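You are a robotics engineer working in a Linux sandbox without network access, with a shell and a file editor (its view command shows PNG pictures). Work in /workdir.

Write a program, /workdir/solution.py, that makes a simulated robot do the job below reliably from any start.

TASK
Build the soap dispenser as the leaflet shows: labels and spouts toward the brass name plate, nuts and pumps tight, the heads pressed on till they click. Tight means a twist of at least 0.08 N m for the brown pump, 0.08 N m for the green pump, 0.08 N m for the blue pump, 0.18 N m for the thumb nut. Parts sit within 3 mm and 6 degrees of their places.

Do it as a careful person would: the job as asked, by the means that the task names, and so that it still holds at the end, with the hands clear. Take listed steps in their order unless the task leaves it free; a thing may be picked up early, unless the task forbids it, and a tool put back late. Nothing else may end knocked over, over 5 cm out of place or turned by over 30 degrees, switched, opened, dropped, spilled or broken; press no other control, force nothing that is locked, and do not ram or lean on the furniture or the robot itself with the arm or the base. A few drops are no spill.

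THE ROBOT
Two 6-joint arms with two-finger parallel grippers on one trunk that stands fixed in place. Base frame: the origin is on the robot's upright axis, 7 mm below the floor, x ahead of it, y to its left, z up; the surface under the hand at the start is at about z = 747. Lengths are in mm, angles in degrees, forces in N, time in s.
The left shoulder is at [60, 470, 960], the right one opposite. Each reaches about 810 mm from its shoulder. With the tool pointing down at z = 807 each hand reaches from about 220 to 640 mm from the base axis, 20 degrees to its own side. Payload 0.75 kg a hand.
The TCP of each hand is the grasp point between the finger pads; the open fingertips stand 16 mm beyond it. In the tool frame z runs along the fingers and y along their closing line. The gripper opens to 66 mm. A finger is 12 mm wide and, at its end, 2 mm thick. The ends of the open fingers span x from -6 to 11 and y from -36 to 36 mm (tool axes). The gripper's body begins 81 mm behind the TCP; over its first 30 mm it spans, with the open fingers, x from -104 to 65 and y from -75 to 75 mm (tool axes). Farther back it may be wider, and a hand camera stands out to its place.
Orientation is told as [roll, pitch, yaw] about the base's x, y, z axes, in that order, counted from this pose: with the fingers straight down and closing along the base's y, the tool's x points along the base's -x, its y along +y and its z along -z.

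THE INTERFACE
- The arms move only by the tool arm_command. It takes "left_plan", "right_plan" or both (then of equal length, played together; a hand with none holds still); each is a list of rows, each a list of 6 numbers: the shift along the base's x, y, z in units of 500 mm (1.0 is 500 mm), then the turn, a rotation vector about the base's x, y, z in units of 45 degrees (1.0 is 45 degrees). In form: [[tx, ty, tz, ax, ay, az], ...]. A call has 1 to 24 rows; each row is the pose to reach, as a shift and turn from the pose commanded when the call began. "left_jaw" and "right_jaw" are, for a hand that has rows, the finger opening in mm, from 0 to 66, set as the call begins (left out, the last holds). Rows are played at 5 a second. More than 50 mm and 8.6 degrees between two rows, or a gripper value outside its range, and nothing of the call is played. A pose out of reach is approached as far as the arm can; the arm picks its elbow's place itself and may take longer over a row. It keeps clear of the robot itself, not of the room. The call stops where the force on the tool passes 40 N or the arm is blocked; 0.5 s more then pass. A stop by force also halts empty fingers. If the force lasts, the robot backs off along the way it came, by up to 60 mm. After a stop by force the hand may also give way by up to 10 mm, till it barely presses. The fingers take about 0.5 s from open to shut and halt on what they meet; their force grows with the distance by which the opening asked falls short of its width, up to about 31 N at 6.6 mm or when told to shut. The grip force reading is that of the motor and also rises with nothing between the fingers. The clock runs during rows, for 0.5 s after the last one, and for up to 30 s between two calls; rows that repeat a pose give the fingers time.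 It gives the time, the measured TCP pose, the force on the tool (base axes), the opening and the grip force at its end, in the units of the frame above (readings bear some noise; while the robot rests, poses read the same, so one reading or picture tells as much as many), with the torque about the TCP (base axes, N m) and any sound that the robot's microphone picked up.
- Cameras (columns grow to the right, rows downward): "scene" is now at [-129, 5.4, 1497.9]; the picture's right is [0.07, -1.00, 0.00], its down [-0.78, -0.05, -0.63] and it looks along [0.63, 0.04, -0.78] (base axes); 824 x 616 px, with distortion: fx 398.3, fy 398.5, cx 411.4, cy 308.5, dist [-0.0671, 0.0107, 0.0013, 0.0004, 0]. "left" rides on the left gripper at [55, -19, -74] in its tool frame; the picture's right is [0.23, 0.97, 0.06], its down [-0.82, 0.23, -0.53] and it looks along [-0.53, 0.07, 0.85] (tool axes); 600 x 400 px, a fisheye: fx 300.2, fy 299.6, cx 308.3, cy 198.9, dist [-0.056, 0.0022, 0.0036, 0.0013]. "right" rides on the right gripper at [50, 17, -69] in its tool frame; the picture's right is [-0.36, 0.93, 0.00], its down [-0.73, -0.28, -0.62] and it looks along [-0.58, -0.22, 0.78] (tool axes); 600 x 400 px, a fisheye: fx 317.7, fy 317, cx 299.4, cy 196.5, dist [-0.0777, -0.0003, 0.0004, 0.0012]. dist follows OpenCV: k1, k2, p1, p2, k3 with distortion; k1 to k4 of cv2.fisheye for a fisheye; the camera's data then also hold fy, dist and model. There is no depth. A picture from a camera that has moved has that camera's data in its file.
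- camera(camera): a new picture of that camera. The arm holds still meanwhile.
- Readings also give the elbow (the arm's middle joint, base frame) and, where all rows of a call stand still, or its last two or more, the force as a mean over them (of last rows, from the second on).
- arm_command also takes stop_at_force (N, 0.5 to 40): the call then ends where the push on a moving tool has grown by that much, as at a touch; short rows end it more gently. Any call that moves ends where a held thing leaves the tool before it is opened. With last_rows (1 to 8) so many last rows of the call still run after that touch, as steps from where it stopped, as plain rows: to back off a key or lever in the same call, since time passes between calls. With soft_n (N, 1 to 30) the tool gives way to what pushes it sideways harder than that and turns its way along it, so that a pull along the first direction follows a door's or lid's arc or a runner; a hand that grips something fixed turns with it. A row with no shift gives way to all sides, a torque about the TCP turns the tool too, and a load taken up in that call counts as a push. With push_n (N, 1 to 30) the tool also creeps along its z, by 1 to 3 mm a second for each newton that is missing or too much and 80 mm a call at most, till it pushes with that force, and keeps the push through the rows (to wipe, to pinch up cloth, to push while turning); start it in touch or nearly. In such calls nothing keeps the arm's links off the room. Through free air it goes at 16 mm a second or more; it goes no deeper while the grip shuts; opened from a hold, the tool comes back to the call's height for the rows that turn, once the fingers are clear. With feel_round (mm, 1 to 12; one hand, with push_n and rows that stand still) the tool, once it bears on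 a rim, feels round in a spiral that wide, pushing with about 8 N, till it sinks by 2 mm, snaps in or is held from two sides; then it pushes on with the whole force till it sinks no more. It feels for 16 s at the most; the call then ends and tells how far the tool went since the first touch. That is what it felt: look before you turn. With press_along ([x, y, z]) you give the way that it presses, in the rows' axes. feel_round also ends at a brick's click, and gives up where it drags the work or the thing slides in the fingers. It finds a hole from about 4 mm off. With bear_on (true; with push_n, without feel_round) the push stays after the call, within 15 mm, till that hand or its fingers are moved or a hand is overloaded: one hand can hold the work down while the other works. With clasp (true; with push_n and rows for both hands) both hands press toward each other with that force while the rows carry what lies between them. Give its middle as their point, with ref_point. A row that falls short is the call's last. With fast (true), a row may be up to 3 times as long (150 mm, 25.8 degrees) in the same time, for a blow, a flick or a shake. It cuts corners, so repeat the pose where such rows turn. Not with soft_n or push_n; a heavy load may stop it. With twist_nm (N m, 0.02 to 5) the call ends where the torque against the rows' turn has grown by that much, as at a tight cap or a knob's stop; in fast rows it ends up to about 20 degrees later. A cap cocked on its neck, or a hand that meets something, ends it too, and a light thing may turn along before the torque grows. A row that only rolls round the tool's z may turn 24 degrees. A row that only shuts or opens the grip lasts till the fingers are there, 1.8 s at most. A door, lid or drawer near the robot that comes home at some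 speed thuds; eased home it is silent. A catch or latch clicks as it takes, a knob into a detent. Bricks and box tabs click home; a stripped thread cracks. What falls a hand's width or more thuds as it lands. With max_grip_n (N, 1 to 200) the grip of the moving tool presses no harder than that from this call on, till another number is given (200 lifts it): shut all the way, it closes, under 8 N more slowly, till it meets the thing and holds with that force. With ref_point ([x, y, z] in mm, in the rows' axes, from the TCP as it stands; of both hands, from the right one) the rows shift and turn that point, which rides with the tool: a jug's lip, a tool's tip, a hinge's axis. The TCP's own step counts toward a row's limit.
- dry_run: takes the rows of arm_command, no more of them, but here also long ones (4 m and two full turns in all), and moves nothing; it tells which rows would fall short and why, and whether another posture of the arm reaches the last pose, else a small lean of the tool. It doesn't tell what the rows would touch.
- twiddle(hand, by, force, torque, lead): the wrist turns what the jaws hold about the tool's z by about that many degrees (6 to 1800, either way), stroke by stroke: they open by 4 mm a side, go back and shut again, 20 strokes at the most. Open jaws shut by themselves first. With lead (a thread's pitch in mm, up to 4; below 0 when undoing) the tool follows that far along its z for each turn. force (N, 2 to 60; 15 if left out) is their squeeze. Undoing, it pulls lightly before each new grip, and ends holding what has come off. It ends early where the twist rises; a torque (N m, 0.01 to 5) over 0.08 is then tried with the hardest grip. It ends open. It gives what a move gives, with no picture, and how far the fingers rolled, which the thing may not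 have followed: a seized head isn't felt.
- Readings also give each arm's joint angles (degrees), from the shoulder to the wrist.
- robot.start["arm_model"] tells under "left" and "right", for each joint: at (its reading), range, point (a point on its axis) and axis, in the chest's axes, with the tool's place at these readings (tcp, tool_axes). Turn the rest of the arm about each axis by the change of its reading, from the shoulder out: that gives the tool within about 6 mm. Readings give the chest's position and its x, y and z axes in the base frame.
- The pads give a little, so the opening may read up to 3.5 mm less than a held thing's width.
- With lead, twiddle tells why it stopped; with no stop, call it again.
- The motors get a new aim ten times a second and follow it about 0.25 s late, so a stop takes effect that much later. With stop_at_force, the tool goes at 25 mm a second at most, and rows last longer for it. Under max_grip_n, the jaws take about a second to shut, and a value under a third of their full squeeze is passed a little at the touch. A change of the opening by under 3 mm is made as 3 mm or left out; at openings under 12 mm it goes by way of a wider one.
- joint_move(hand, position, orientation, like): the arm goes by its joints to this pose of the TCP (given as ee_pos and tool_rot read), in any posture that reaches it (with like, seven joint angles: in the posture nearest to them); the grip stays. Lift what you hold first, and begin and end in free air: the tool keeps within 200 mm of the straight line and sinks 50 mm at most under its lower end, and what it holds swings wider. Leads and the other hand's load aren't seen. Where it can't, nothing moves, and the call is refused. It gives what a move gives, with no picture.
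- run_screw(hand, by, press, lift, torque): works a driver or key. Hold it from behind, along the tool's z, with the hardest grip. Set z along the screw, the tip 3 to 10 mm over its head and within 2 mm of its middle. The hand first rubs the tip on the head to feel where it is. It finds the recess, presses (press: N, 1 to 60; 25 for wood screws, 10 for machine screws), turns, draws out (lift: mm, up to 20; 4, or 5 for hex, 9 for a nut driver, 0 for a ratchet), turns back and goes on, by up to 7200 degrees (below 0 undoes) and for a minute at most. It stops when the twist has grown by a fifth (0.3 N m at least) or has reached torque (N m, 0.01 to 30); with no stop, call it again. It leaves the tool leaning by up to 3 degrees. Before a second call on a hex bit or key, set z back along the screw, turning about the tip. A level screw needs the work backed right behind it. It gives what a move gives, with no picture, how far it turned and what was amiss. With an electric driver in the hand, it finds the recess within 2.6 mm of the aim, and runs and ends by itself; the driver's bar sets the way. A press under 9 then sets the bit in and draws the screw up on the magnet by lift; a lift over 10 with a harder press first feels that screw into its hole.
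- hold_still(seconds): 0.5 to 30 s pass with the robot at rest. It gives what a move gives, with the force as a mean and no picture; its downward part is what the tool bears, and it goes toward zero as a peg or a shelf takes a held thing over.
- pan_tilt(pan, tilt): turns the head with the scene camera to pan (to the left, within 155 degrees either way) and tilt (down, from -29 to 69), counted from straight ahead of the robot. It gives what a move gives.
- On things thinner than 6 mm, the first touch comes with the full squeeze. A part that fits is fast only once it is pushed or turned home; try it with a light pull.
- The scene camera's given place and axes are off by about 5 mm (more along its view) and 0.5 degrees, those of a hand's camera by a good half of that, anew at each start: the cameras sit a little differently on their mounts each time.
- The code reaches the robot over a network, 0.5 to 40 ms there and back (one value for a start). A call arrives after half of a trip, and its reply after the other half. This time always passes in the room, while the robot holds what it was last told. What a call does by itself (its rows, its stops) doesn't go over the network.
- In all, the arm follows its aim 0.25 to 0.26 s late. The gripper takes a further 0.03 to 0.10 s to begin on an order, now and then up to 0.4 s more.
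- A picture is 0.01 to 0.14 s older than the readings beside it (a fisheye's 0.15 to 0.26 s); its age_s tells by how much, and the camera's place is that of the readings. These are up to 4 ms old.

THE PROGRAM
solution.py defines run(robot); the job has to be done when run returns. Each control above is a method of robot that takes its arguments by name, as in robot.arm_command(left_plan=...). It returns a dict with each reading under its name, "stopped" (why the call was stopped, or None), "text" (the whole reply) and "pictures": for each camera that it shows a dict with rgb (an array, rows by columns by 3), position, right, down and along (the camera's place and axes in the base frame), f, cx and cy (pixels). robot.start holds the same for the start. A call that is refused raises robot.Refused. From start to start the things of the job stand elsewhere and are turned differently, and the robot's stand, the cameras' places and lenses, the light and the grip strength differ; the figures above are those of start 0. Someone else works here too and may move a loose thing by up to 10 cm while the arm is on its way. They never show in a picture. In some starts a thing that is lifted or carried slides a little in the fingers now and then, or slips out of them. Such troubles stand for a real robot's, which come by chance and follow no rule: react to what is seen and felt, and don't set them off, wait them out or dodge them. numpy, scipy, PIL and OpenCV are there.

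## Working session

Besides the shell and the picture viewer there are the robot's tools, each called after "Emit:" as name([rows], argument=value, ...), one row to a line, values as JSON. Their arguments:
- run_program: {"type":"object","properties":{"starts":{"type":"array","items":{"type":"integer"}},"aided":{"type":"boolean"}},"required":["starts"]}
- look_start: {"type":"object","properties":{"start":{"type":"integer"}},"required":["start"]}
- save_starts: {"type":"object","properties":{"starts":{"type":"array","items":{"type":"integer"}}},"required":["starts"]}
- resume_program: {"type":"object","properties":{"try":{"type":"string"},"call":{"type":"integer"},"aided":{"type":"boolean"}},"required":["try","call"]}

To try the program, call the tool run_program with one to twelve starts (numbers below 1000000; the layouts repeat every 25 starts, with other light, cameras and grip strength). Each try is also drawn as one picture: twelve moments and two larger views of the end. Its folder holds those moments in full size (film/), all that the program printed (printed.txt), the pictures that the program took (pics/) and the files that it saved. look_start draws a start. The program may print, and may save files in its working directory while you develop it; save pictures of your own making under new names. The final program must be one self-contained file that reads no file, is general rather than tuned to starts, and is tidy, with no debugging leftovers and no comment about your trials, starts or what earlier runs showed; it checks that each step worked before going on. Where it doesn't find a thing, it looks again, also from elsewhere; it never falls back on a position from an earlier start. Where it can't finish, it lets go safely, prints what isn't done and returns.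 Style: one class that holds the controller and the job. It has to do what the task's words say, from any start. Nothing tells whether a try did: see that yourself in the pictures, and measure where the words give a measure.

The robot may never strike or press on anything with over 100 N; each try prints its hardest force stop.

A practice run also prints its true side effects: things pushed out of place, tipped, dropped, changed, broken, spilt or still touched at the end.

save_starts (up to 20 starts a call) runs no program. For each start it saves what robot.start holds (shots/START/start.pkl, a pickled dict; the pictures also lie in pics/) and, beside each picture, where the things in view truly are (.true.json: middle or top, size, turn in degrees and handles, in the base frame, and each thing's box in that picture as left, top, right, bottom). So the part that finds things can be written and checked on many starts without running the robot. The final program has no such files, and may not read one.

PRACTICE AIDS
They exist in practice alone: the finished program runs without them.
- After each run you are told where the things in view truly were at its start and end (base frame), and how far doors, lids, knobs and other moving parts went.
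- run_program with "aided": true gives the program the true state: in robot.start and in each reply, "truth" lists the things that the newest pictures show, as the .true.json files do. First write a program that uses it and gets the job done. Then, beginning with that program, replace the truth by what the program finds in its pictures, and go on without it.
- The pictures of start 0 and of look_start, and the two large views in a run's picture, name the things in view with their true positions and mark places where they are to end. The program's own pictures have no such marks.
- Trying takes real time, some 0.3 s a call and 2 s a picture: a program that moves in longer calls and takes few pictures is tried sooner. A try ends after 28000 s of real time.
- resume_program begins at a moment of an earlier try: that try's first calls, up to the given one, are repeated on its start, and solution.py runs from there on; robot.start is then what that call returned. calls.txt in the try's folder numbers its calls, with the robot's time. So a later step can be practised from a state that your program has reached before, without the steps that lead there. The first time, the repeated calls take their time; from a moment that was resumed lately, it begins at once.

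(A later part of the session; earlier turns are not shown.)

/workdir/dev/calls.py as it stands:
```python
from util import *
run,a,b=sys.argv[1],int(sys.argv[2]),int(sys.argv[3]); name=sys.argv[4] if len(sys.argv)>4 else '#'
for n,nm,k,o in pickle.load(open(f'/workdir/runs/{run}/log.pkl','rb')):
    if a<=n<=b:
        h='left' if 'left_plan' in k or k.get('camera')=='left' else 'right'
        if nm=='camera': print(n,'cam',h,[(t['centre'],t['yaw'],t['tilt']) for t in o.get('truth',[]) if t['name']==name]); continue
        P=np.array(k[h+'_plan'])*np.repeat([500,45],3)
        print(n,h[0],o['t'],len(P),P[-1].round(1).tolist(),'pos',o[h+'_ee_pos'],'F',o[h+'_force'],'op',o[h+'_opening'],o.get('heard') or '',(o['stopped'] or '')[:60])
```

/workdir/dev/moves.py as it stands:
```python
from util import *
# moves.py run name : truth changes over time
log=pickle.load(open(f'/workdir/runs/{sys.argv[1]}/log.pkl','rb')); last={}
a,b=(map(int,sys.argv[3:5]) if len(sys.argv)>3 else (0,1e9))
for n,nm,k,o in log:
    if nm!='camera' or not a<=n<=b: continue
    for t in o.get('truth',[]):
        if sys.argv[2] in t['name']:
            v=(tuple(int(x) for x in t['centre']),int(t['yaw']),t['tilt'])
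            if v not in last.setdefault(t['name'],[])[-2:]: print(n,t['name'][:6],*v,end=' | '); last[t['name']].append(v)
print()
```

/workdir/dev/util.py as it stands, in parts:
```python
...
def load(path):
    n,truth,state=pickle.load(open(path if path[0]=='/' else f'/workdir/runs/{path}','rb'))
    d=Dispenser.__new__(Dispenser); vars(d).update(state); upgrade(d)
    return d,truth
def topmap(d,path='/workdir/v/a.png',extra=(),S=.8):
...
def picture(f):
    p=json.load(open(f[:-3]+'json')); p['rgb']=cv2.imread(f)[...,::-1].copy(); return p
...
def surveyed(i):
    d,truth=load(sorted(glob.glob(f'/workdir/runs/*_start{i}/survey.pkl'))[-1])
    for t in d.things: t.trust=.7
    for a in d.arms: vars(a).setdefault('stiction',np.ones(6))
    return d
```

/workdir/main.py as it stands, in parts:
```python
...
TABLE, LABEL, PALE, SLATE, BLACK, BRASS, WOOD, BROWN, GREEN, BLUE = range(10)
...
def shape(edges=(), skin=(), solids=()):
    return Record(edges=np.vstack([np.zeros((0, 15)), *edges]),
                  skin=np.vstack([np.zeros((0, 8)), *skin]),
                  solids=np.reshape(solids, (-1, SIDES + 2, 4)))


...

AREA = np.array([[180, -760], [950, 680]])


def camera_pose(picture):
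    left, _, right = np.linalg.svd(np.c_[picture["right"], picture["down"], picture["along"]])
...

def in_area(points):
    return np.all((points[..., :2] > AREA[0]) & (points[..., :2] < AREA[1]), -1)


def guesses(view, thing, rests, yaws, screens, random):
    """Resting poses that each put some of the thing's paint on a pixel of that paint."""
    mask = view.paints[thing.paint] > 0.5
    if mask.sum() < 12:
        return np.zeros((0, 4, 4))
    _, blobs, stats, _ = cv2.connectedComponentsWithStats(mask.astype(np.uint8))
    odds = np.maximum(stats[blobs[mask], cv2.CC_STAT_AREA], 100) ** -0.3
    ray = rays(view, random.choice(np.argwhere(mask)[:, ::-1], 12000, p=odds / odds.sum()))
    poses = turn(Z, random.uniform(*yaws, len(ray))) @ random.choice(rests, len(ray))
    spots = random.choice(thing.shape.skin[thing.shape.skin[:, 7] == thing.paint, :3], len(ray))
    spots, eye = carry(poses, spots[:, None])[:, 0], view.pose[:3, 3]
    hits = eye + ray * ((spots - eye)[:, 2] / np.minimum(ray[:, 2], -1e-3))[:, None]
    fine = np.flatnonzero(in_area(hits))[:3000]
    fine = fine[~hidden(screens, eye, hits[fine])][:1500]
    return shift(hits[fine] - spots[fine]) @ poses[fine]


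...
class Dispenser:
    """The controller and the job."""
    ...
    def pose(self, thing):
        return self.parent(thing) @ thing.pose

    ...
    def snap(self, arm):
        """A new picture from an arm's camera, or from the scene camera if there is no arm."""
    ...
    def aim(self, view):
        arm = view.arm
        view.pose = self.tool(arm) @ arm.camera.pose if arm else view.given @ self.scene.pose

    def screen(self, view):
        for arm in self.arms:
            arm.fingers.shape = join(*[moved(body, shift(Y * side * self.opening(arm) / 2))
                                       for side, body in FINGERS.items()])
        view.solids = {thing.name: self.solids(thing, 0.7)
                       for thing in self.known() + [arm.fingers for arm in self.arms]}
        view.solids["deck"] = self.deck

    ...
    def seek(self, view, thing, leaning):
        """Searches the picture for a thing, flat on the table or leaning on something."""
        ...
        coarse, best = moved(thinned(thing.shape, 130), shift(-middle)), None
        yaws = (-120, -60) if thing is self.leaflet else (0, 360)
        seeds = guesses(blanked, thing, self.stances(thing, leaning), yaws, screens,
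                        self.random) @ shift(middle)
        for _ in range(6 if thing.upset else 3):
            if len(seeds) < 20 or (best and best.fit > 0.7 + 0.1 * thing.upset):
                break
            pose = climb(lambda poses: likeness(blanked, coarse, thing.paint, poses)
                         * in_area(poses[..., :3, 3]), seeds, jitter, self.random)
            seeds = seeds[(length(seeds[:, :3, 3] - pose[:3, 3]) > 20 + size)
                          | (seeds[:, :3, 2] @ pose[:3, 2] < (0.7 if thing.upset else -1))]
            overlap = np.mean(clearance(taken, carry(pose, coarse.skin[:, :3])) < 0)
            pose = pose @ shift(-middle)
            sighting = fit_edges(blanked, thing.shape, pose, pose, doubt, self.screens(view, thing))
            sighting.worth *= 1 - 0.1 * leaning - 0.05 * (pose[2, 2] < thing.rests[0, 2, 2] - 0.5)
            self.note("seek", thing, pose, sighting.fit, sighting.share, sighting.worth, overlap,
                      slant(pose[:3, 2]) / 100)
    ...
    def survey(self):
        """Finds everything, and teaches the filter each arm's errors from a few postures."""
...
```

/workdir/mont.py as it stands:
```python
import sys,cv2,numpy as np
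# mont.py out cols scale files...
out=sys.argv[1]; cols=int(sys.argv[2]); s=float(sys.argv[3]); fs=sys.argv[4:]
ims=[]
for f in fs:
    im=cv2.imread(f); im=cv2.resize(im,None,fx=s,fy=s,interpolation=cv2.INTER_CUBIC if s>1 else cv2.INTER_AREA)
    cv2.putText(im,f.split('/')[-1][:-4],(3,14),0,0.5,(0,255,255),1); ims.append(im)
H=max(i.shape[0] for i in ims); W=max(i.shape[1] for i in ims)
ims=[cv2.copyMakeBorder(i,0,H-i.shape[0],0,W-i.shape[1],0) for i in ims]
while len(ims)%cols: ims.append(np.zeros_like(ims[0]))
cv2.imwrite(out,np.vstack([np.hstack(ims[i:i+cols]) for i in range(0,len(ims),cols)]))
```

```bash
cd /workdir; ./lg 035_start3 209 300 | grep -v seek | cut -c1-120; python dev/calls.py 035_start3 217 253 'thumb nut' | cut -c1-190; ls runs/035_start3/o | awk '$1>"0215" && $1<"0275"' | tr '\n' ' '
```

```text
[209] gripped first nut 24.5 [ 0.28 -0.09 -0.52 0.04 -0.12 -0.29]
[213] left base:66 st:71 bB:79 rP:62 gP:64 1N:78
[215] left lf:89 base:80 st:58 bar:74 bB:70 gP:72 bP:59 gH:72 1N:75
[217] left lf:90 base:82 st:58 bar:78 bB:65 gP:73 gH:67 1N:71
[217] line [ 1.91 -1.78 17.97] [-0.13 -0.02 -0.1 ]
[217] truly [ 1.15 0.51 26.7 1. 0. ]
[219] left lf:90 base:83 st:54 bar:81 bB:52 gP:70 bP:26 gH:62 1N:86
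[219] line [-0.23 1.75 5.07] [0.31 0.23 0.17]
[219] truly [-2.09 -1.02 14.69 1. 0. ]
[221] slid first nut 3.6
[221] left lf:90 base:83 st:54 bar:65 bB:64 gP:71 bP:48 gH:67 1N:86
[221] line [ 0.16 -0.2 -2.28] [ 2.72 0.97 -0.08]
[221] truly [-0.1 -1.32 6.69 0. 0. ]
[223] left lf:90 base:81 st:58 bar:45 bB:51 gP:71 bP:36 gH:65 1N:86
[223] sunk [ 0.39 -0.44 5.51 0.12 -0.27 -0.27] [8.8, -8.2, 3.9]
[223] truly [-0.09 -1.32 6.69 0. 0. ]
[226] left lf:89 base:81 st:63 bar:71 bB:64 gP:73 bP:3 1N:72
[228] left lf:89 base:81 st:63 bar:72 bB:71 gP:73 bP:57 1N:76
[232] left lf:90 base:44 bar:74 rB:43 gB:61 bB:74 gP:74 1N:78
[238] stroke 6.8 158.0 False [-0.09 0.43 7.28 -0.26 -0.38 -1.07] 25.1
[241] left lf:91 base:43 bar:39 rB:66 gB:67 bB:73 gP:74 1N:41
[244] stroke 6.4 157.9 False [-0.12 0.44 6.36 -0.26 -0.38 -1.09] 15.5
[247] jump green bottle [42.62 2.65 0.42 -1.09 -0.36 1.63 -0.19]
[247] left lf:90 base:37 bar:13 rB:19 gB:54 gP:72 1N:32
Trouble: the grip missed the first nut
[252] TROUBLE shut < tighten < install
[252] checkpoint trouble252
[254] heard: thud
[256] jump base [79.87 2.9 3.33 0.48 0.3 -1. 2.86]
[256] left lf:91 base:57 bar:78 rB:9 gB:83 bB:70 rP:84 gP:73 gH:?0 1N:15
[258] left lf:86 base:66 st:68 bar:59 bB:79 gP:70 gH:?0 1N:1
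[260] left lf:78 base:63 st:73 bar:65 gB:72 bB:59 rP:51 gH:?0 1N:2
[262] left lf:85 base:66 st:65 bar:56 bB:82 gP:63 gH:?0 1N:0
[264] left lf:79 base:65 bar:85 rB:82 gB:75 bB:77 gP:75 gH:?0 1N:17
[268] left lf:90 base:45 bar:73 rB:38 gB:69 bB:73 gP:73 gH:?0 1N:15
Trouble: the grip missed the first nut
[273] TROUBLE shut < tighten < install
[273] checkpoint trouble273
[277] left lf:91 base:52 bar:74 rB:64 gB:80 bB:77 rP:67 gP:74 gH:?0 1N:16
[279] left lf:77 base:63 st:68 bar:74 gB:78 bB:64 gH:?0 1N:6
[281] left lf:87 base:65 bar:66 rB:73 gB:77 bB:73 rP:79 gP:63 rH:71 gH:?0 1N:1
[283] left lf:86 base:59 st:58 bar:67 rB:83 gB:72 bB:74 gP:71 gH:?0 1N:1
[285] left lf:88 base:77 st:56 bar:74 gB:80 bB:68 rP:72 gP:54 rH:72 gH:?0 bH:72 1N:2
[288] left lf:90 base:45 bar:75 rB:36 gB:72 bB:71 gP:71 gH:?0 1N:7
Trouble: the grip missed the first nut
[295] TROUBLE shut < tighten < install
[295] checkpoint trouble295
[299] left lf:90 base:47 bar:74 rB:68 gB:85 bB:81 rP:67 gP:73 gH:?0 1N:18
217 cam left [([518.0, -378.0, 739.0], -156.0, 0), ([474.0, 116.0, 879.0], -172.0, 1)]
218 l 343.0 4 [-0.3, 1.4, 1.9, -0.4, -0.9, 0.2] pos [475.2, 118.0, 875.9] F [10.4, -10.9, -0.3] op 24.5  
219 cam left [([518.0, -378.0, 739.0], -156.0, 0), ([472.0, 119.0, 867.0], -171.0, 1)]
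220 l 344.9 2 [-4.5, -2.7, -20.0, 0.8, 1.1, -0.6] pos [475.1, 117.2, 868.1] F [-2.6, 2.8, 1.0] op 24.5  
221 cam left [([518.0, -378.0, 739.0], -156.0, 0), ([472.0, 117.0, 859.0], -180.0, 0)]
222 l 347.0 3 [3.1, 3.5, 5.4, -3.3, -1.5, 0.3] pos [474.8, 117.9, 867.2] F [8.8, -8.2, 3.9] op 24.5  
223 cam left [([518.0, -378.0, 739.0], -156.0, 0), ([472.0, 117.0, 859.0], -179.0, 0)]
224 l 350.1 3 [0.0, 0.0, 0.0, 0.0, 0.0, 0.0] pos [474.9, 117.8, 867.2] F [-3.9, 3.7, -0.9] op 40.3  
225 l 351.7 5 [-0.8, -8.4, 53.8, -0.3, -0.7, -0.2] pos [474.1, 114.0, 907.3] F [2.0, -0.5, -4.4] op 40.3  
226 cam left [([518.0, -378.0, 739.0], -156.0, 0), ([472.0, 117.0, 859.0], -179.0, 0)]
227 l 353.8 3 [-1.0, 6.3, -1.6, 3.3, 0.8, -0.3] pos [474.1, 118.1, 919.9] F [-8.5, 7.5, -1.6] op 40.3  
228 cam left [([518.0, -378.0, 739.0], -156.0, 0), ([472.0, 117.0, 859.0], -179.0, 0)]
229 l 355.8 3 [1.7, 4.8, -34.1, 0.5, 0.3, 0.1] pos [474.6, 118.9, 893.3] F [0.9, -0.9, 3.3] op 40.3  
230 l 356.8 2 [0.9, -1.2, -1.1, -0.1, 0.3, 0.1] pos [474.4, 118.9, 891.4] F [-2.5, 1.9, 2.4] op 40.3  
231 l 359.3 10 [-0.0, -0.0, 0.0, -5.1, -6.7, 187.4] pos [475.3, 122.7, 877.6] F [12.6, -11.4, -0.5] op 40.3  
232 cam left [([518.0, -378.0, 739.0], -156.0, 0), ([472.0, 117.0, 859.0], -179.0, 0)]
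233 l 361.4 4 [-4.5, -0.7, -27.5, 0.2, 0.7, -0.4] pos [472.6, 120.8, 864.4] F [2.1, -1.2, 2.6] op 40.3  
234 l 362.6 3 [2.7, 1.5, 2.2, 0.3, 0.8, 0.1] pos [472.6, 121.7, 863.2] F [-11.1, 8.7, -0.1] op 40.3  
235 l 363.7 3 [1.1, -5.1, 19.8, -1.2, -1.8, -0.3] pos [472.3, 119.8, 865.7] F [1.7, -0.4, -5.2] op 40.3  
236 l 364.6 2 [3.9, 2.8, 3.2, -0.0, -0.3, 0.4] pos [474.5, 119.9, 869.3] F [1.0, -0.8, -5.7] op 40.3  
237 l 366.4 3 [0.0, 0.0, 0.0, 0.0, 0.0, 0.0] pos [474.6, 120.2, 870.0] F [5.2, -4.8, -0.7] op 25.1  
238 l 371.7 24 [0.0, 0.0, -0.9, 15.2, 6.7, -315.4] pos [476.9, 119.3, 871.9] F [6.6, -6.4, -3.5] op 25.1  
239 l 373.1 3 [0.0, 0.0, 0.0, 0.0, 0.0, 0.0] pos [477.2, 119.7, 871.9] F [7.5, -6.8, -2.0] op 40.0  
240 l 376.6 15 [-0.0, -0.0, 0.0, -15.6, -6.6, 315.3] pos [477.2, 119.7, 872.5] F [12.5, -10.2, -1.2] op 40.0  
241 cam left [([518.0, -378.0, 739.0], -156.0, 0), ([481.0, 117.0, 859.0], -116.0, 42)]
242 l 378.5 3 [-3.8, -2.6, -17.5, 0.9, 1.8, -0.5] pos [475.9, 119.2, 868.5] F [-7.6, 6.8, -0.7] op 40.0  
243 l 379.8 3 [0.0, 0.0, 0.0, 0.0, 0.0, 0.0] pos [478.9, 122.3, 868.4] F [-6.0, 6.8, 0.1] op 28.5  
244 l 385.5 24 [0.0, 0.0, -0.9, 5.7, 11.6, -315.3] pos [469.5, 110.9, 865.9] F [-7.8, 5.2, 0.3] op 15.5  
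245 l 386.9 3 [0.0, 0.0, 0.0, 0.0, 0.0, 0.0] pos [474.1, 118.8, 866.5] F [-8.8, 8.1, -0.1] op 40.3  
246 l 390.4 15 [-0.0, -0.0, 0.0, -4.5, -13.8, 315.9] pos [473.4, 116.2, 859.9] F [11.5, -10.6, 1.5] op 40.3  
247 cam left [([518.0, -378.0, 739.0], -156.0, 0), ([473.0, 107.0, 857.0], -27.0, 87)]
248 l 392.5 4 [-4.9, -7.4, 14.0, -0.8, -1.1, -1.2] pos [469.8, 112.0, 864.1] F [3.4, -2.8, -3.5] op 40.3  
249 l 393.9 4 [5.6, 7.5, 5.9, 0.1, -1.0, 0.7] pos [474.8, 115.5, 873.2] F [13.8, -12.0, -1.1] op 40.3  
250 l 395.0 3 [-2.2, 5.3, -21.3, 1.5, 2.2, 0.4] pos [473.1, 120.9, 866.7] F [-8.0, 7.2, 0.3] op 40.3  
251 l 395.9 2 [4.1, -1.7, 3.8, -0.4, -1.0, -0.1] pos [475.6, 119.8, 869.3] F [-9.4, 7.9, -0.1] op 40.3  
252 l 397.3 3 [0.0, 0.0, 0.0, 0.0, 0.0, 0.0] pos [475.7, 119.8, 869.3] F [-7.5, 7.0, -0.5] op 15.2  
253 l 398.7 4 [-0.5, -1.8, 8.8, -0.5, -0.6, -0.1] pos [476.2, 119.5, 868.9] F [8.0, -7.5, 0.2] op 15.2  
0215.jpg 0217.jpg 0219.jpg 0221.jpg 0223.jpg 0226.jpg 0228.jpg 0232.jpg 0241.jpg 0247.jpg 0256.jpg 0258.jpg 0260.jpg 0262.jpg 0264.jpg 0268.jpg 
```

```bash
cd /workdir; ./lq 035_start8 | grep -n -e BEGIN -e TROUBLE -e VERDICT | cut -c1-150; n=$(./lq 035_start8 | grep 'BEGIN brown head' | sed 's/\].*//; s/\[//'); ./lq 035_start8 $n $((n+60))
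```

```text
22:[118] BEGIN brown bottle t 224.9
57:[170] BEGIN green bottle t 293.9
74:[197] BEGIN blue bottle t 331.3
96:[241] BEGIN lock bar t 388.0
123:[283] BEGIN first nut t 435.1
140:[323] TROUBLE confirm < tighten < install
143:[340] TROUBLE confirm < tighten < install
146:[355] TROUBLE confirm < tighten < install
149:[374] TROUBLE confirm < tighten < install
152:[394] TROUBLE confirm < tighten < install
156:[421] TROUBLE confirm < tighten < install
162:[443] BEGIN second nut t 664.8
208:[576] BEGIN brown pump t 871.5
211:[580] TROUBLE confirm < grasp < pick < fetch < mount < install
249:[668] BEGIN green pump t 1002.3
289:[772] BEGIN blue pump t 1159.1
326:[885] BEGIN brown head t 1323.3
443:[990] TROUBLE confirm < come_over < press_home < install
451:[1063] TROUBLE find < fetch < mount < install
457:[1109] TROUBLE set_aside < fetch < mount < install
459:[1112] TROUBLE set_aside < fetch < mount < install
461:[1115] TROUBLE set_aside < fetch < mount < install
463:[1118] TROUBLE set_aside < fetch < mount < install
[885] seated blue pump [-0.94 0.28 2.17 0. 0.4 4.66] 67 79
[885] truly [ 0.28 0.1 1.08 0. -0. ]
[885] BEGIN brown head t 1323.3
[885] move brown head left 1.5 [392.44 75.36 892.39] 25 27.0 [ 0. 0. 70.]
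[894] gripped brown head 23.8 [ 0.01 0.28 -1.1 0.09 0.13 -0.08]
[902] line [-0.43 -0.19 19.66] [ 0.02 -0.02 -0.16]
[902] truly [-0.96 1.5 30.93 1. 0.39]
[904] line [-1.02 0.05 9.85] [-0.04 -0.05 -0.19]
[904] truly [-0.71 2.86 20.93 1. 0.41]
[906] line [-0.16 -0.42 3.28] [-0.07 0.01 0.28]
[906] truly [-0.94 1.43 13.93 1. 0.42]
[908] push 12 [2.2, -2.4, 8.7] [391.64 76.45 917.76]
[909] push 16 [3.0, -4.7, 13.9] [391.72 76.74 917.06]
[910] push 20 [1.3, -1.3, 15.3] [390.81 77.43 916.05]
[911] push 24 [4.2, -5.8, 18.3] [389.89 78.44 913.96]
[913] jump brown pump [33.29 -2.33 1.99 0.59 -0.93 0.06 -1.06]
[913] sunk [ 1.71 -0.2 2.03 0.78 0.65 -0.34] [-1.0, 0.0, 0.4]
[913] truly [ 0.91 2.55 1.93 2. -0.57]
[914] pulled [-0.28 0.7 0.59 0.39 0.46 -0.25] [2.4, -3.0, -7.7]
[916] jump green pump [55.83 -2.76 2.22 -1.4 -0.92 -0.37 -0.52]
[916] jump first nut [229.94 -5.91 2.1 -4.62 -0.2 0.19 0.64]
[916] jump green bottle [58.56 -1.57 3.09 0.41 -0.63 -0.17 2.27]
[916] line [-3.33 2.67 -6.85] [ 2.39 1.77 -0.85]
[916] truly [1.19 1.1 3. 4. 2. ]
[918] jump base [67.62 -1.56 1.17 -0.08 -0.3 -0.73 -2.14]
[918] jump green pump [22.7 0.42 -1.94 1.67 -0.14 0.1 -0.18]
[918] jump first nut [171.33 4.66 -1.78 4.16 0.29 0.37 0.35]
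[918] line [ 3.74 -1.39 -6.85] [1.2 1.6 2.32]
[918] truly [0.67 0.08 2.94 3. 2.73]
[920] line [ 2.53 -0.94 -6.94] [1.67 1. 1.51]
[920] truly [0.45 0.55 3.94 3. 1.03]
[922] line [ 2.26 -0.87 -6.89] [1.9 0.28 0.83]
[922] truly [0.66 0.36 3.94 3. 0.19]
[924] line [ 2.4 -0.82 -6.94] [2.05 0.28 0.02]
[924] truly [0.66 0.27 3.94 3. 0.27]
[926] line [ 1.33 -0.32 -7.02] [ 1.65 0.45 -0.09]
[926] truly [ 0.41 2.39 3.94 2. -0.68]
[928] line [ 1.02 -0.16 -7.05] [ 1.35 0.36 -0.08]
[928] truly [-0.21 3.13 3.94 2. -0.65]
[930] line [ 1.02 -0.14 -7.11] [ 1. 0.62 -0.07]
[930] truly [-0.2 3.09 3.95 2. -0.62]
[932] line [ 0.99 -0.22 -7.2 ] [ 0.85 0.63 -0.02]
[932] truly [-0.2 3.06 2.95 2. -0.61]
[935] push 12 [8.6, -7.9, 0.4] [375.9 85.57 915.37]
[936] push 16 [8.7, -9.6, 4.5] [375.43 85.91 915.36]
[937] push 20 [5.2, -5.9, 7.5] [374.36 86.84 915.76]
[938] push 24 [8.0, -8.4, 11.2] [374.07 87.08 915.75]
[940] jump first nut [139.17 -6.25 2.23 -3.61 -0.1 0.03 0.57]
[940] jump blue pump [77.42 -2.79 2.73 -4.57 -1.27 -1.07 0.09]
[940] sunk [-9.34 5.8 5.46 0.59 1.17 1.41] [7.1, -9.4, -10.0]
[940] truly [-0.81 6.28 3. 1. 3. ]
[941] pulled [-5.13 3.03 0.37 1.05 0.89 0.42] [6.6, -7.0, -19.4]
[943] jump blue pump [22.68 0.35 0.75 3.53 -0.39 -0.35 0.02]
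[943] line [-5.48 5.59 2.5 ] [1.17 1.62 1.23]
[943] truly [3.29 0.03 7. 2. 5. ]
[945] jump green pump [166.09 -0.1 3.85 6.51 -2.37 1.53 -0.53]
[945] jump blue pump [22.39 1.19 -1.12 2.63 0.1 -0.56 -0.16]
[945] line [ 0.61 -0.89 7.37] [0.55 0.14 0.49]
[945] truly [ 5.49 -0.18 9. 0. 2. ]
```

```bash
cd /workdir; ./lq 035_start10 | grep -v -e ' line ' -e truly -e stroke| tail -42; ./lq 035_start11 | grep -v -e ' line ' | tail -42
```

```text
[495] sunk [-0.28 -0.19 19.92 0.09 0.21 0.37] [-4.8, 2.0, 2.3]
[500] sunk [-0.04 -0.33 7.62 -0.06 0.07 -0.06] [2.0, -0.2, 3.8]
[526] arm_command stopped: stopped in row 8 (left hand): the torque grew by the amount asked
[533] twists [ -2 71 104 146 167 167 247] -64.5
[536] seated brown pump [-0.7 1.53 1.96 0.01 0.36 3.26] 68 79
[536] BEGIN green pump t 937.4
[536] move green pump right 6.0 [470. -15. 750.73] 32 28.4 [ 0. 0. 70.]
[548] gripped green pump 30.5 [ 0.41 -0.09 -0.89 0.08 0.04 -0.14]
[562] jump green pump [ 40.91 -13.71 7.35 2.98 1.76 -0.3 -1.67]
[562] odd green pump 23
[562] move green pump left 4.7 [373.59 68.72 855.66] 32 40.7 [ 0. 0. 70.]
[577] gripped green pump 30.5 [ 3.01 -1.58 1.01 0.29 0.26 -0.22]
[591] jump leaflet [23.33 0.16 -1.79 -0.04 0.36 -1.28 0.5 ]
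[595] sunk [ 0.29 -0.65 102.86 -0.2 0.14 0.01] [0.5, -0.8, 3.0]
[597] jump leaflet [76.99 0.54 -8.89 0.5 -1.32 1.68 -1.88]
[603] sunk [-0.85 0.32 17.13 0.37 0.23 -0.26] [-0.1, -1.4, 3.5]
[606] sunk [-0.64 -0.22 8.24 0.32 -0.42 -0.65] [-0.5, 1.8, 8.3]
[637] arm_command stopped: stopped in row 8 (left hand): the torque grew by the amount asked
[642] twists [ 64 55 50 283 398] -59.5
[645] seated green pump [ 0.51 -0.28 1.61 -0.05 0.15 0.86] 66 80
[645] BEGIN blue pump t 1126.7
Trouble: the blue pump can't be moved
[645] TROUBLE set_aside < fetch < mount < install
Trouble: the blue pump can't be moved
[648] TROUBLE set_aside < fetch < mount < install
Trouble: the blue pump can't be moved
[651] TROUBLE set_aside < fetch < mount < install
Trouble: the blue pump can't be moved
[655] TROUBLE set_aside < fetch < mount < install
Trouble: the blue pump can't be moved
[658] TROUBLE set_aside < fetch < mount < install
Trouble: the blue pump can't be moved
[661] TROUBLE set_aside < fetch < mount < install
Trouble: the blue pump can't be moved
[664] TROUBLE set_aside < fetch < mount < install
Trouble: the blue pump can't be moved
[667] TROUBLE set_aside < fetch < mount < install
Trouble: the blue pump can't be moved
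[670] TROUBLE set_aside < fetch < mount < install
Not done: blue pump, brown head, green head, blue head
[676] VERDICT 8 done worst [1. 2.94] 
calls 676 real 1581 sim 1191.2 cpu 292
[311] sunk [ 1.36 1.99 12.85 0.2 -0.3 -0.1 ] [-0.7, -1.5, 14.2]
[311] truly [-1.84 2.59 14.49 0. 0.06]
[312] pulled [-1.04 -0.66 3.42 -0.09 0.11 0.13] [0.9, 0.6, -7.8]
[314] truly [ 0.02 0.5 25.5 0. 0.07]
[316] truly [-1.77 3.63 25.49 1. 0.07]
[318] truly [ 1.02 0.42 20.5 0. 0.07]
[320] sunk [-1.06 -0.92 6.23 -0.13 -0.04 0.17] [-1.2, -1.4, 1.1]
[320] truly [ 0.95 -0.63 7.5 0. 0.07]
[324] seated lock bar [-0.92 -1.01 -0.71 0.21 -0.2 -0.1 ] 73 92
[324] truly [ 0.94 -0.66 0.5 0. 0.02]
[324] BEGIN first nut t 518.1
[324] move first nut right 2.0 [ 418.13 -282.22 859.38] 26 18.0 [ 0. 0. 70.]
Trouble: the first nut isn't where it was
[328] TROUBLE confirm < grasp < pick < fetch < mount < install
[332] move first nut right 1.9 [ 418.08 -282.21 859.31] 26 17.8 [ 0. 0. 70.]
Trouble: the first nut isn't where it was
[336] TROUBLE confirm < grasp < pick < fetch < mount < install
[340] move first nut right 2.5 [ 418.09 -282.18 859.32] 26 17.7 [ 0. 0. 70.]
Trouble: the first nut isn't where it was
[344] TROUBLE confirm < grasp < pick < fetch < mount < install
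[348] move first nut right 2.3 [ 418.1 -282.18 859.37] 26 17.5 [ 0. 0. 70.]
Trouble: the first nut isn't where it was
[352] TROUBLE confirm < grasp < pick < fetch < mount < install
[356] move first nut right 2.3 [ 418.12 -282.18 859.36] 26 17.4 [ 0. 0. 70.]
Trouble: the first nut isn't where it was
[360] TROUBLE confirm < grasp < pick < fetch < mount < install
[364] move first nut right 1.6 [ 418.14 -282.18 859.43] 26 17.3 [ 0. 0. 70.]
Trouble: the first nut isn't where it was
[368] TROUBLE confirm < grasp < pick < fetch < mount < install
[372] move first nut right 2.3 [ 418.13 -282.19 859.44] 26 17.1 [ 0. 0. 70.]
Trouble: the first nut isn't where it was
[376] TROUBLE confirm < grasp < pick < fetch < mount < install
[380] move first nut right 1.6 [ 418.13 -282.17 859.44] 26 17.0 [ 0. 0. 70.]
Trouble: the first nut isn't where it was
[384] TROUBLE confirm < grasp < pick < fetch < mount < install
[388] move first nut right 1.3 [ 418.12 -282.19 859.41] 26 17.0 [ 0. 0. 70.]
Trouble: the first nut isn't where it was
[392] TROUBLE confirm < grasp < pick < fetch < mount < install
[399] jump leaflet [90.29 2.75 10.75 -2.1 2.79 -0.2 5.18]
Not done: first nut, second nut, brown pump, green pump, blue pump, brown head, green head, blue head
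[399] VERDICT 4 done worst [1.49 1.03] 
calls 399 real 772 sim 598.2 cpu 104
```

```bash
cd /workdir; ./lg 035_start11 324 337; ./lg 035_start8 310 345 | grep -v seek; python mont.py v/a.png 3 0.62 runs/035_start11/o/0326.jpg runs/035_start11/o/0328.jpg runs/035_start11/o/0336.jpg runs/035_start8/o/0323.jpg runs/035_start8/o/0340.jpg runs/035_start8/o/0913.jpg
```

```text
[324] right base:86 bar:74 rB:84 gB:75 bB:72 bH:73 1N:64 2N:83
[324] seated lock bar [-0.92 -1.01 -0.71 0.21 -0.2 -0.1 ] 73 92
[324] truly [ 0.94 -0.66 0.5 0. 0.02]
[324] BEGIN first nut t 518.1
[324] checkpoint 1N
[324] move first nut right 2.0 [ 418.13 -282.22 859.38] 26 18.0 [ 0. 0. 70.]
[326] right base:73 bar:86 rB:81 1N:76 2N:83
[328] right base:70 rB:77 1N:?14 2N:71
Trouble: the first nut isn't where it was
[328] TROUBLE confirm < grasp < pick < fetch < mount < install
[328] checkpoint trouble328
[332] right base:74 bar:89 rB:81 1N:74 2N:83
[332] move first nut right 1.9 [ 418.08 -282.21 859.31] 26 17.8 [ 0. 0. 70.]
[334] right base:74 bar:87 rB:81 1N:74 2N:83
[336] right base:77 rB:79 1N:?22 2N:74
Trouble: the first nut isn't where it was
[336] TROUBLE confirm < grasp < pick < fetch < mount < install
[336] checkpoint trouble336
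[311] right lf:89 base:67 bar:22 rB:78 1N:86
[311] sunk [ 0.49 0.38 6.91 0.15 -0.41 0.24] [11.9, 18.5, -1.8]
[311] truly [-0.25 0.32 6.2 0. 0. ]
[314] right lf:89 base:72 bar:77 rB:81 1N:78
[319] left lf:87 base:71 st:66 bar:72 rB:75 gB:74 gP:14 bP:80 bH:64 1N:72
[323] left base:56 bar:26 bH:62 1N:?29
Trouble: the first nut isn't where it was
[323] TROUBLE confirm < tighten < install
[323] checkpoint trouble323
[327] left base:58 bar:86 rB:88 bH:61 1N:77
[329] left base:59 bar:89 rB:89 bH:62 1N:74
[333] left base:62 bar:60 bH:61 1N:53
[337] stroke 6.8 158.1 False [ 0.99 -0.29 7.05 -0.19 0.59 -0.92] 24.8
[340] left base:42 bar:36 bH:60 1N:?22
Trouble: the first nut isn't where it was
[340] TROUBLE confirm < tighten < install
[340] checkpoint trouble340
[344] left base:59 bar:87 rB:89 bH:63 1N:80
```

View /workdir/v/a.png

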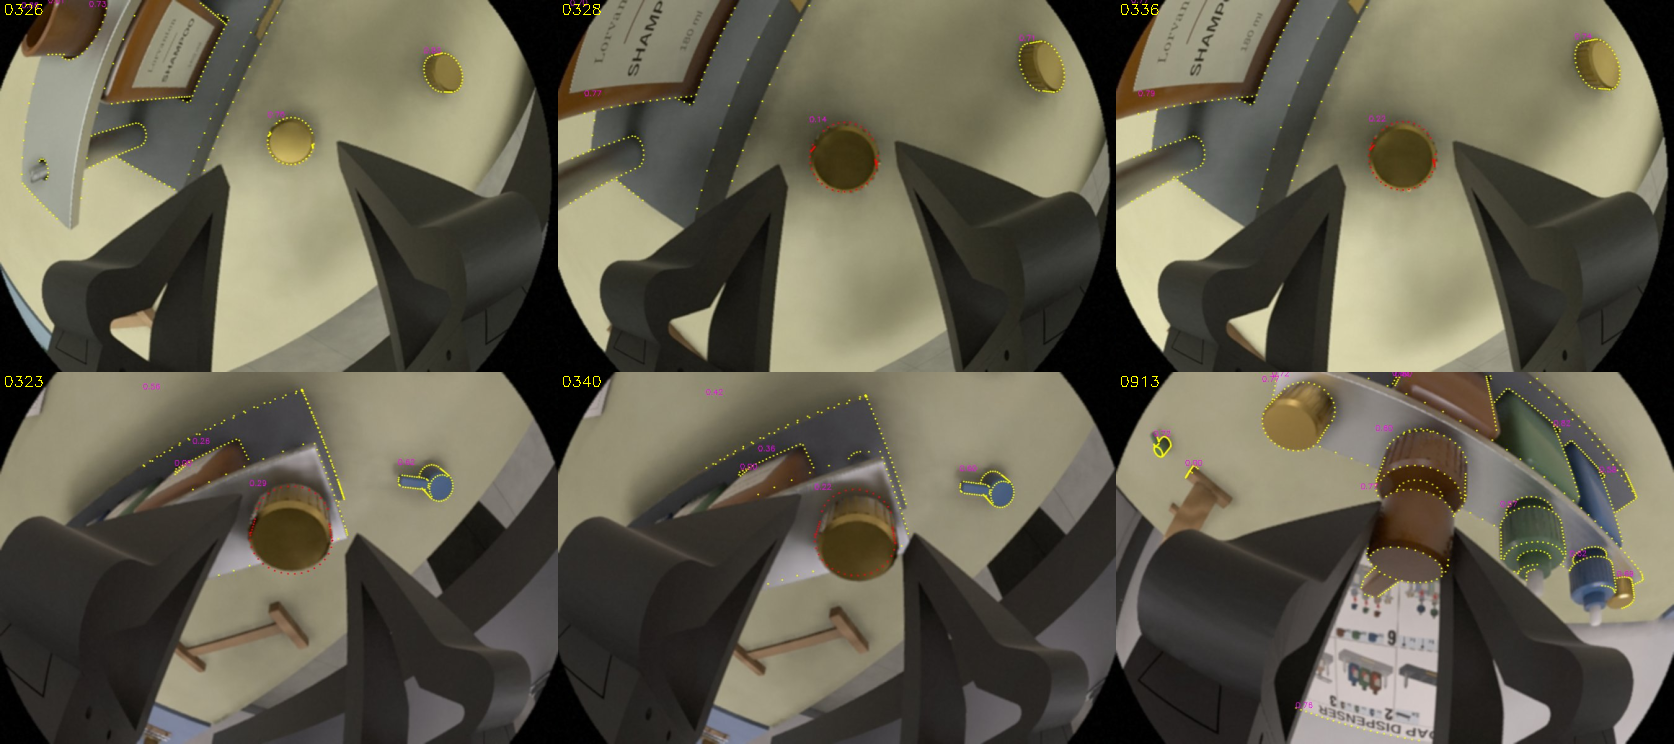

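```bash
cd /workdir; python dev/moves.py 035_start10 'blue pump'; ./lq 035_start10 0 300 | grep -e move -e site -e TROUBLE; cat dev/t27.py; python - <<'E'
import sys; sys.path.insert(0,'dev')
from util import *
d,t=load('035_start10/trouble645.pkl'); topmap(d,'v/m0.png',S=.55); print(d.pumps[2].pose,d.pumps[2].trust,d.table.pose[2,3])
topmap(surveyed(10),'v/m1.png',S=.55)
E
python mont.py v/a.png 2 1 v/m0.png v/m1.png
```

```text
4 blue p (356, -284, 753) 80 90 | 4 blue p (577, 5, 747) -160 0 | 
[49] site 0.0 [-45. 90. 0.] 2.2 636.8
[49] move base left 1.3 [414.53 38.54 735.41] 14 9.1 [ 0. 0. 70.]
[68] site 0.0 [-15. 45. 0.] 1.7 592.6
[68] move base left 1.1 [390.03 79.32 735.62] 14 9.1 [ 0. 0. 70.]
[82] site -116.0 [0. 0. 0.] 0.2 572.0
[82] move brown bottle left 0.7 [404.52 129.39 747.44] 46 8.9 [ 0. 0. 70.]
[124] move green bottle left 0.8 [378.44 73.83 747.43] 46 9.0 [ 0. 0. 70.]
[160] move blue bottle left 0.8 [352.04 17.36 747.49] 46 0.2 [ 0. 0. 70.]
[193] move lock bar left 7.2 [378.55 73.41 843.16] 40 5.7 [ 0. 0. 70.]
[221] move first nut right 1.9 [329.79 -31.49 849.03] 26 0.0 [ 0. 0. 70.]
from util import *
d=surveyed(int(sys.argv[1])); t=[t for t in d.things if short(t)==sys.argv[2]+':'][0]; d.site=d.base.pose
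print(t.pose[:3],d.table.pose[2,3])
for arm in d.arms:
    T=t.pose@np.array([g.pose for g in t.grips]); q=d.solve(arm,T); ok=np.isfinite(d.effort(arm,T))
    print(arm.name,ok.sum())
    if ok.any():
        R={n:d.room(arm,q[ok],hand_balls(t.grips[0].jaw),s) for n,s in [('table',d.obstacles()[:1]),('fix',d.fixtures)]+[(short(u),d.solids(u)) for u in d.things]}
        k=np.argsort(-np.min([R['table'],R['fix'],R['lf:'],R[short(t)]],0))[:4]
        for j in k: print(q[ok][j].round(),round(slant(-T[ok][j,:3,2])),{n:round(float(r[j]),1) for n,r in R.items() if r[j]<5}, d.way(arm,t,t.pose,t.grips[np.flatnonzero(ok)[j]],d.obstacles(*d.things[1:]),0) is not None)
[[   0.      0.98   -0.18  345.64]
 [   0.01   -0.18   -0.98 -321.47]
 [  -1.      0.     -0.01  751.19]
 [   0.      0.      0.      1.  ]] 0.8119333768754587 735.354645343867
```

View /workdir/v/a.png

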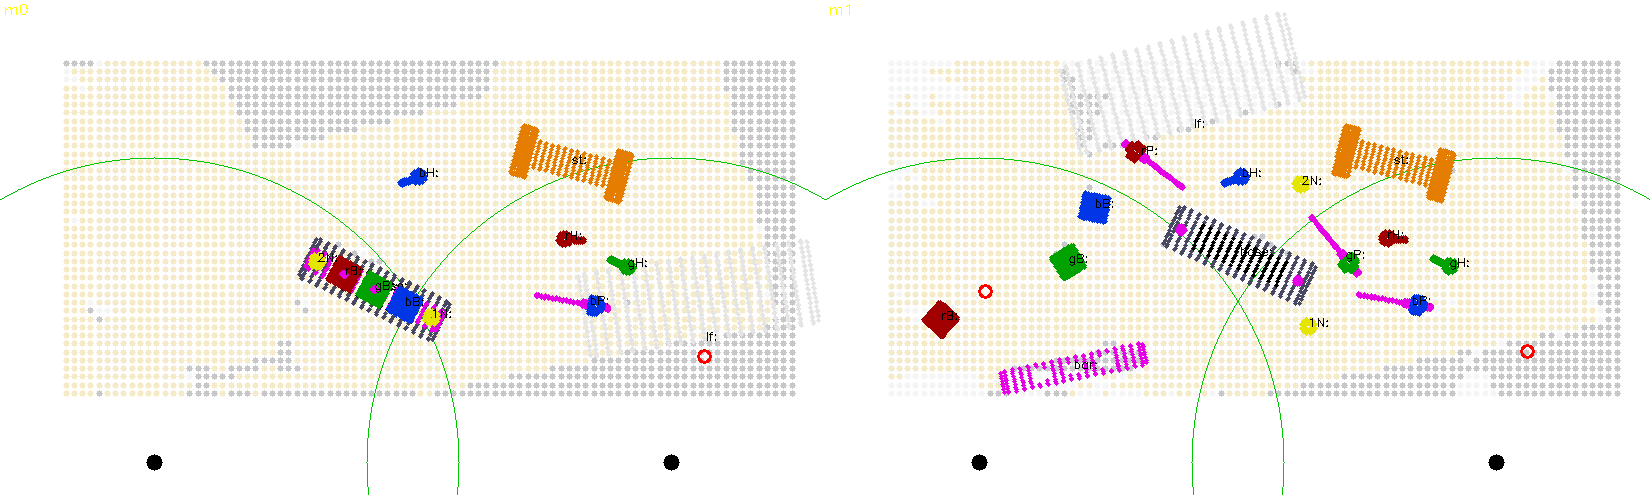

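```bash
cd /workdir; cat src/20_shapes.py | sed -n 1,20p; sed -n 150,210p src/20_shapes.py; cat dev/t30.py; cat dev/wrap.py
```

```text
# Shapes. A shape has edge samples for fitting, skin samples for colour, and convex solids
# (rows of planes, negative inside) for hiding and for collisions.

SILHOUETTE, CREASE, OPENING, FLANK = range(4)
TABLE, LABEL, PALE, SLATE, BLACK, BRASS, WOOD, BROWN, GREEN, BLUE = range(10)
MARKS = (LABEL, BRASS)
SIDES = 12


def shape(edges=(), skin=(), solids=()):
    return Record(edges=np.vstack([np.zeros((0, 15)), *edges]),
                  skin=np.vstack([np.zeros((0, 8)), *skin]),
                  solids=np.reshape(solids, (-1, SIDES + 2, 4)))


def join(*parts):
    return shape([part.edges for part in parts], [part.skin for part in parts],
                 np.concatenate([part.solids for part in parts]))



def make_base():
    body = block((-135, -39, 0), (135, 39, 35.5), SLATE)
    walls = [((-135, -39, 0), (135, 39, 12))]
    walls += [((-135, y, 0), (135, y + 14, 35.5)) for y in (-39, 25)]
    walls += [((x, -39, 0), (x + size, 39, 35.5))
              for x, size in ((-135, 48), (-37, 12), (25, 12), (87, 48))]
    body.solids = join(*[block(*wall, SLATE) for wall in walls]).solids
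    parts = [repaint(body, (-40, -40, 9), (40, -38, 26), BRASS)]
    for x in POCKETS:
        repaint(body, (x - 25, -25, 35), (x + 25, 25, 36), BLACK)
        for across, along in ((X, Y), (-X, Y), (Y, X), (-Y, X)):
            middle = X * x + Z * 35.5 + across * 25
            parts.append(edge(middle - along * 25, middle + along * 25, Z, -across, kind=OPENING))
    for x in POSTS:
        parts += [rod(x, 35.5, 107.5, 6.9, PALE), bare(rod(x, 107.5, 122, 3, PALE))]
    return join(*parts)


def make_bottle(paint):
    body = block((-23.1, -23.1, 0), (23.1, 23.1, 92.7), paint, 3, SILHOUETTE)
    return join(repaint(body, (-17, -24, 33), (17, -23, 82), LABEL),
                rod(0, 97, 122, 10.5, paint), rim(Z * 122, 8.4, kind=OPENING))


def make_bar():
    body = block((-132, -20, 0), (132, 20, 6), PALE, kind=SILHOUETTE)
    for x in POCKETS:
        body.skin = body.skin[length(body.skin[:, :2] - (x, 0)) > 14]
    return join(body, *[rim((x, 0, 6), 12.7, kind=OPENING) for x in POCKETS],
                *[rim((x, 0, 6), 3.9, kind=OPENING) for x in POSTS])


def make_pump(paint):
    return join(rod(0, 0, 18, 16, paint, 2.5), bare(rod(0, 18, 25, 8, paint)),
                rod(0, 25, 35.7, 4, PALE, 1.5), rod(0, -14, 0, 5.6, PALE),
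                rod(0, -98, -19, 2, PALE),
                *[crease(*ring) for ring in ((18, 14.5), (18, 8), (25, 8), (35.7, 3))])


def make_head(paint):
    return join(rod(0, 0, 20, 12.5, paint, 2.7), crease(20, 11),
                block((-3.9, -35.8, 12.3), (3.9, -11.5, 19.7), paint, 1.5, SILHOUETTE))


def make_nut():
    return rod(0, 0, 16, 13.1, BRASS, 3.5)


def make_stand():
    parts = [block((-95, -24, 102.2), (95, 24, 110), WOOD)]
    for x in (-89, 89):
        parts += [block((x - 5.7, -24, 11), (x + 5.7, 24, 102.2), WOOD),
                  block((x - 14, -45, 0), (x + 14, 45, 11.3), WOOD)]
    return join(*parts, *[rim((x, 0, 110), 8.3, kind=OPENING) for x in (-60, 0, 60)])


def make_leaflet():
    board = moved(block((-210, 0, 0), (210, 2, 303), LABEL, kind=SILHOUETTE), turn(X, -29.2))
    return join(board, shape(solids=block((-205, 140, 0), (205, 190, 230), LABEL).solids))

from util import *
# replay looks of a run from a checkpoint with a thing declared upset
class R(Dispenser):
    def note(s,w,*a):
        if w=='look': print(s.robot.n,' '.join(f"{short(t)}{'?'*(not t.trust)}{t.fit*100:.0f}" for t in s.known() if t.fit or not t.trust)); cv2.imwrite(f'/tmp/o{s.robot.n}.jpg',overlay(s,a[0]))
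        elif w=='seek': print('   seek',short(a[0]),a[1][:3,3].round(),(100*np.array(a[2:])).astype(int))
        elif w=='jump': print('   jump',short(a[0]),np.round(a[2:],1))
        else: print('  ',w,*[getattr(x,'name',x) for x in a])
def again(run,ck,upto,prep=None):
    d,truth=load(f'{run}/{ck}.pkl'); n0=pickle.load(open(f'/workdir/runs/{run}/{ck}.pkl','rb'))[0]; d.__class__=R
    r=Replay(run); d.robot=r
    while r.log[r.i][0]<=n0: r.j+=r.log[r.i][1]=='camera'; r.i+=1
    if prep: prep(d)
    while r.i<len(r.log) and r.log[r.i][0]<=upto:
        n,nm,k,o=r.log[r.i]; r.n=n
        if nm=='camera': d.look({a.name:a for a in d.arms}.get(k['camera']))
        else: d.call(nm)
    return d
if __name__=='__main__':
    def prep(d):
        for a in d.arms:
            if a.load: t=a.load; a.load=None; d.assume(t,d.table.pose@shift(d.pose(t)[:3,3]*(1,1,0))@t.rests[0],(30,30,.3,.2,.2,15),under=d.table); t.trust=0; t.upset=int(sys.argv[4]); d.t=t
    t0=time.time(); d=again(sys.argv[1],sys.argv[2],int(sys.argv[3]),prep); print(d.t.pose[:3],d.t.trust,time.time()-t0)


# ---- development wrapper (not part of the final program)
import sys, pickle, time, os, traceback
sys.path.insert(0, '/workdir/dev')
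np.set_printoptions(precision=1, suppress=True, linewidth=200)


class Counter:
    def __init__(s, robot, n=0):
        s.r, s.n, s.start, s.Refused, s.truth, s.log = robot, n, robot.start, robot.Refused, {}, []
        s.keep(robot.start)

    def keep(s, o):
        s.seen = o.get('truth', [])
        for t in s.seen:
            key = t['name']
            if 'nut' in key:
                old = [k for k in s.truth if 'nut' in k]
                old.sort(key=lambda k: length(np.subtract(s.truth[k]['centre'], t['centre'])))
                key = 'nut%d' % len(old) if not old or (len(old) < 2 and length(np.subtract(s.truth[old[0]]['centre'], t['centre'])) > 20) else old[0]
            s.truth[key] = t

    def __getattr__(s, name):
        if name.startswith('__'): raise AttributeError(name)
        def f(**k):
            o = getattr(s.r, name)(**k); s.n += 1; s.keep(o)
            s.log.append((s.n, name, {a: b for a, b in k.items()}, {a: b for a, b in o.items() if a != 'pictures'}))
            if o.get('stopped'): print(f'[{s.n}] {name} stopped:', o['stopped'])
            snd = [l for l in o.get('text', '').split('\n') if 'sound' in l or 'heard' in l]
            if snd: print(f'[{s.n}]', *snd)
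            return o
        return f


class Dev(Dispenser):
    def say(s, *a):
        print(f'[{s.robot.n}]', *[np.round(x, 1) if isinstance(x, (float, np.floating)) else x for x in a])

    def note(s, w, *a):
        import util
        if w == 'look':
            v = a[0]; nm = v.arm.name if v.arm else 'scene'
            os.makedirs('o', exist_ok=True)
            cv2.imwrite(f'o/{s.robot.n:04d}.jpg', util.overlay(s, v, 1.5), [cv2.IMWRITE_JPEG_QUALITY, 85])
            pickle.dump((s.robot.n, nm, v.pose, {t.name: s.pose(t) for t in s.known()}, [(s.tool(a), s.opening(a)) for a in s.arms], (v.arm.camera if v.arm else s.scene).tint), open('looks.pkl', 'ab'))
            s.say(nm, ' '.join(f"{util.short(t)}{'?' * (not t.trust)}{t.fit * 100:.0f}" for t in s.known() if t.fit or not t.trust))
        elif w == 'seek':
            if a[2] > .4: s.say('  seek', a[0].name, a[1][:3, 3].round(), (100 * np.array(a[2:])).astype(int))
        elif w == 'begin':
            s.say('BEGIN', a[0].name, 't', s.reading['t']); s.save(util.short(a[0])[:-1])
        elif w == 'trouble':
            s.troubles = getattr(s, 'troubles', 0) + 1; assert s.troubles < 14 and s.reading['t'] < 3300
            s.say('TROUBLE', ' < '.join(f.name for f in traceback.extract_tb(sys.exc_info()[2])[:0:-1])); s.save(f'trouble{s.robot.n}')
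        elif w == 'jump':
            s.say('  jump', a[0].name, np.array(a[2:]))
        else:
            s.say(w, *[x.name if hasattr(x, 'name') else x for x in a])
            t = a[0] if w == 'seated' else ([x.load for x in s.arms if x.load] + [None])[0] if w in ('sunk', 'pressed', 'line') else None
            if t and s.robot.truth: s.say('   truly', s.truly(t))

    def report(s):
        import util
        m, med, E = util.compare(s, list(s.robot.truth.values()))
        s.say('errors', m, 'median', med, ' '.join(f'{util.short(t)}{e}' for t, e in E if abs(e).max() > 2.5))

    def truly(s, t):
        import util
        T = list(s.robot.truth.values()); B = util.true_pose([u for u in T if 'base' in u['name']][0])
        B[:3, :3] = s.base.pose[:3, :3] if length(gap(B, s.base.pose)[3:]) < 1.5 else B[:3, :3]
        c = [u for u in T + s.robot.seen if util.kind_of(u['name']) == t.kind and util.colour_of(u['name']) in (None, t.paint)]
        u = min(c, key=lambda u: length(util.true_pose(u)[:3, 3] - s.pose(t)[:3, 3]))
        g = gap(invert(B) @ util.true_pose(u), t.seat); m = {'nut': 1e-9, 'pump': 1e-9, 'bar': 180}.get(t.kind, 360)
        return np.r_[g[:3], u['tilt'], (g[5] + m / 2) % m - m / 2]

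    def verdict(s):
        import util
        E = [(t, s.truly(t)) for t in s.parts if t.mounted]
        s.say('VERDICT', sum(t.done for t in s.parts), 'done', 'worst', np.max([[length(e[:3]), length(e[3:])] for t, e in E] + [[0, 0]], 0), ' '.join(f'{util.short(t)}{e}' for t, e in E if length(e[:3]) > 2.2 or length(e[3:]) > 3.5))

    def save(s, name):
        r, s.robot = s.robot, None
        rd, s.reading = s.reading, {k: v for k, v in s.reading.items() if k not in ('pictures', 'truth')}
        pickle.dump((r.n, r.truth, vars(s)), open(f'{name}.pkl', 'wb'))
        s.robot, s.reading = r, rd
        s.say('checkpoint', name)


def run(robot):
    t0 = time.time(); out, sys.stdout = sys.stdout, open('dev.txt', 'w', buffering=1)
    if RESUME:
        n, truth, state = pickle.load(open(RESUME, 'rb'))
        d = Dev.__new__(Dev); vars(d).update(state); d.robot = Counter(robot, n); d.robot.truth = truth
        import util; util.upgrade(d)
    else:
        d = Dev(Counter(robot)); pickle.dump(robot.start, open('start.pkl', 'wb'))
    try:
        experiment(d)
    except Exception:
        traceback.print_exc(file=sys.stdout); d.save('crash')
    pickle.dump(d.robot.log, open('log.pkl', 'wb'))
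    print('calls', d.robot.n, 'real', round(time.time() - t0), 'sim', d.reading['t'], 'cpu', round(time.process_time())); sys.stdout = out
```

```bash
cd /workdir; ./e <<'E'
sub('src/30_vision.py','''AREA = np.array([[180, -760], [950, 680]])


''','')
sub('src/30_vision.py','''def in_area(points):
    return np.all((points[..., :2] > AREA[0]) & (points[..., :2] < AREA[1]), -1)
''','''def in_area(thing, points):
    """Whether the thing may be at these points. The leaflet stands behind the work."""
    low, high = ((500, -600), (1100, 600)) if thing.kind == "leaflet" else ((180, -760), (950, 680))
    return np.all((points[..., :2] > low) & (points[..., :2] < high), -1)
''')
sub('src/30_vision.py','in_area(hits)','in_area(thing, hits)')
sub('src/55_seeing.py','in_area(poses','in_area(thing, poses')
E
./build.sh; cat > dev/t31.py <<'E'
from util import *
import main
files=[]
for r in sorted(glob.glob('/workdir/runs/0*_start*')):
    if os.path.exists(r+'/survey.pkl') or '/035' in r:
        f=[p for p in sorted(glob.glob(r+'/pics/*_scene.png')) if '/000_' not in p]
        if f: files.append(f[0])
files=list({f.split('start')[1].split('/')[0]:f for f in files}.values())
st=pickle.load(open('/workdir/shots/0/start.pkl','rb'))
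for paint in (LABEL,PALE):
  out=[]
  for f in files:
    res=[]
    d=Dispenser(Record(start=st,camera=lambda camera:dict(pictures=dict(scene=picture(f))))); v=d.snap(None)
    for k in range(4):
        d2=Dispenser(d.robot); d2.random=np.random.default_rng(k); t=d2.leaflet; t.paint=paint; t.shape.skin[:,7]=paint
        d2.aim(v); d2.screen(v); d2.seek(v,t,0); res.append(int(t.trust*100))
    out.append(res)
  print(paint,np.mean(np.array(out)>65),[(f.split('/')[3],r) for f,r in zip(files,out) if min(r)<65])
E
python dev/t31.py
```

```text
1 0.94 [('035_start2', [74, 74, 0, 0]), ('035_start4', [77, 72, 55, 75]), ('031_start22', [80, 0, 82, 0]), ('031_start24', [78, 0, 78, 69])]
2 0.99 [('026_start14', [51, 83, 83, 83])]
```

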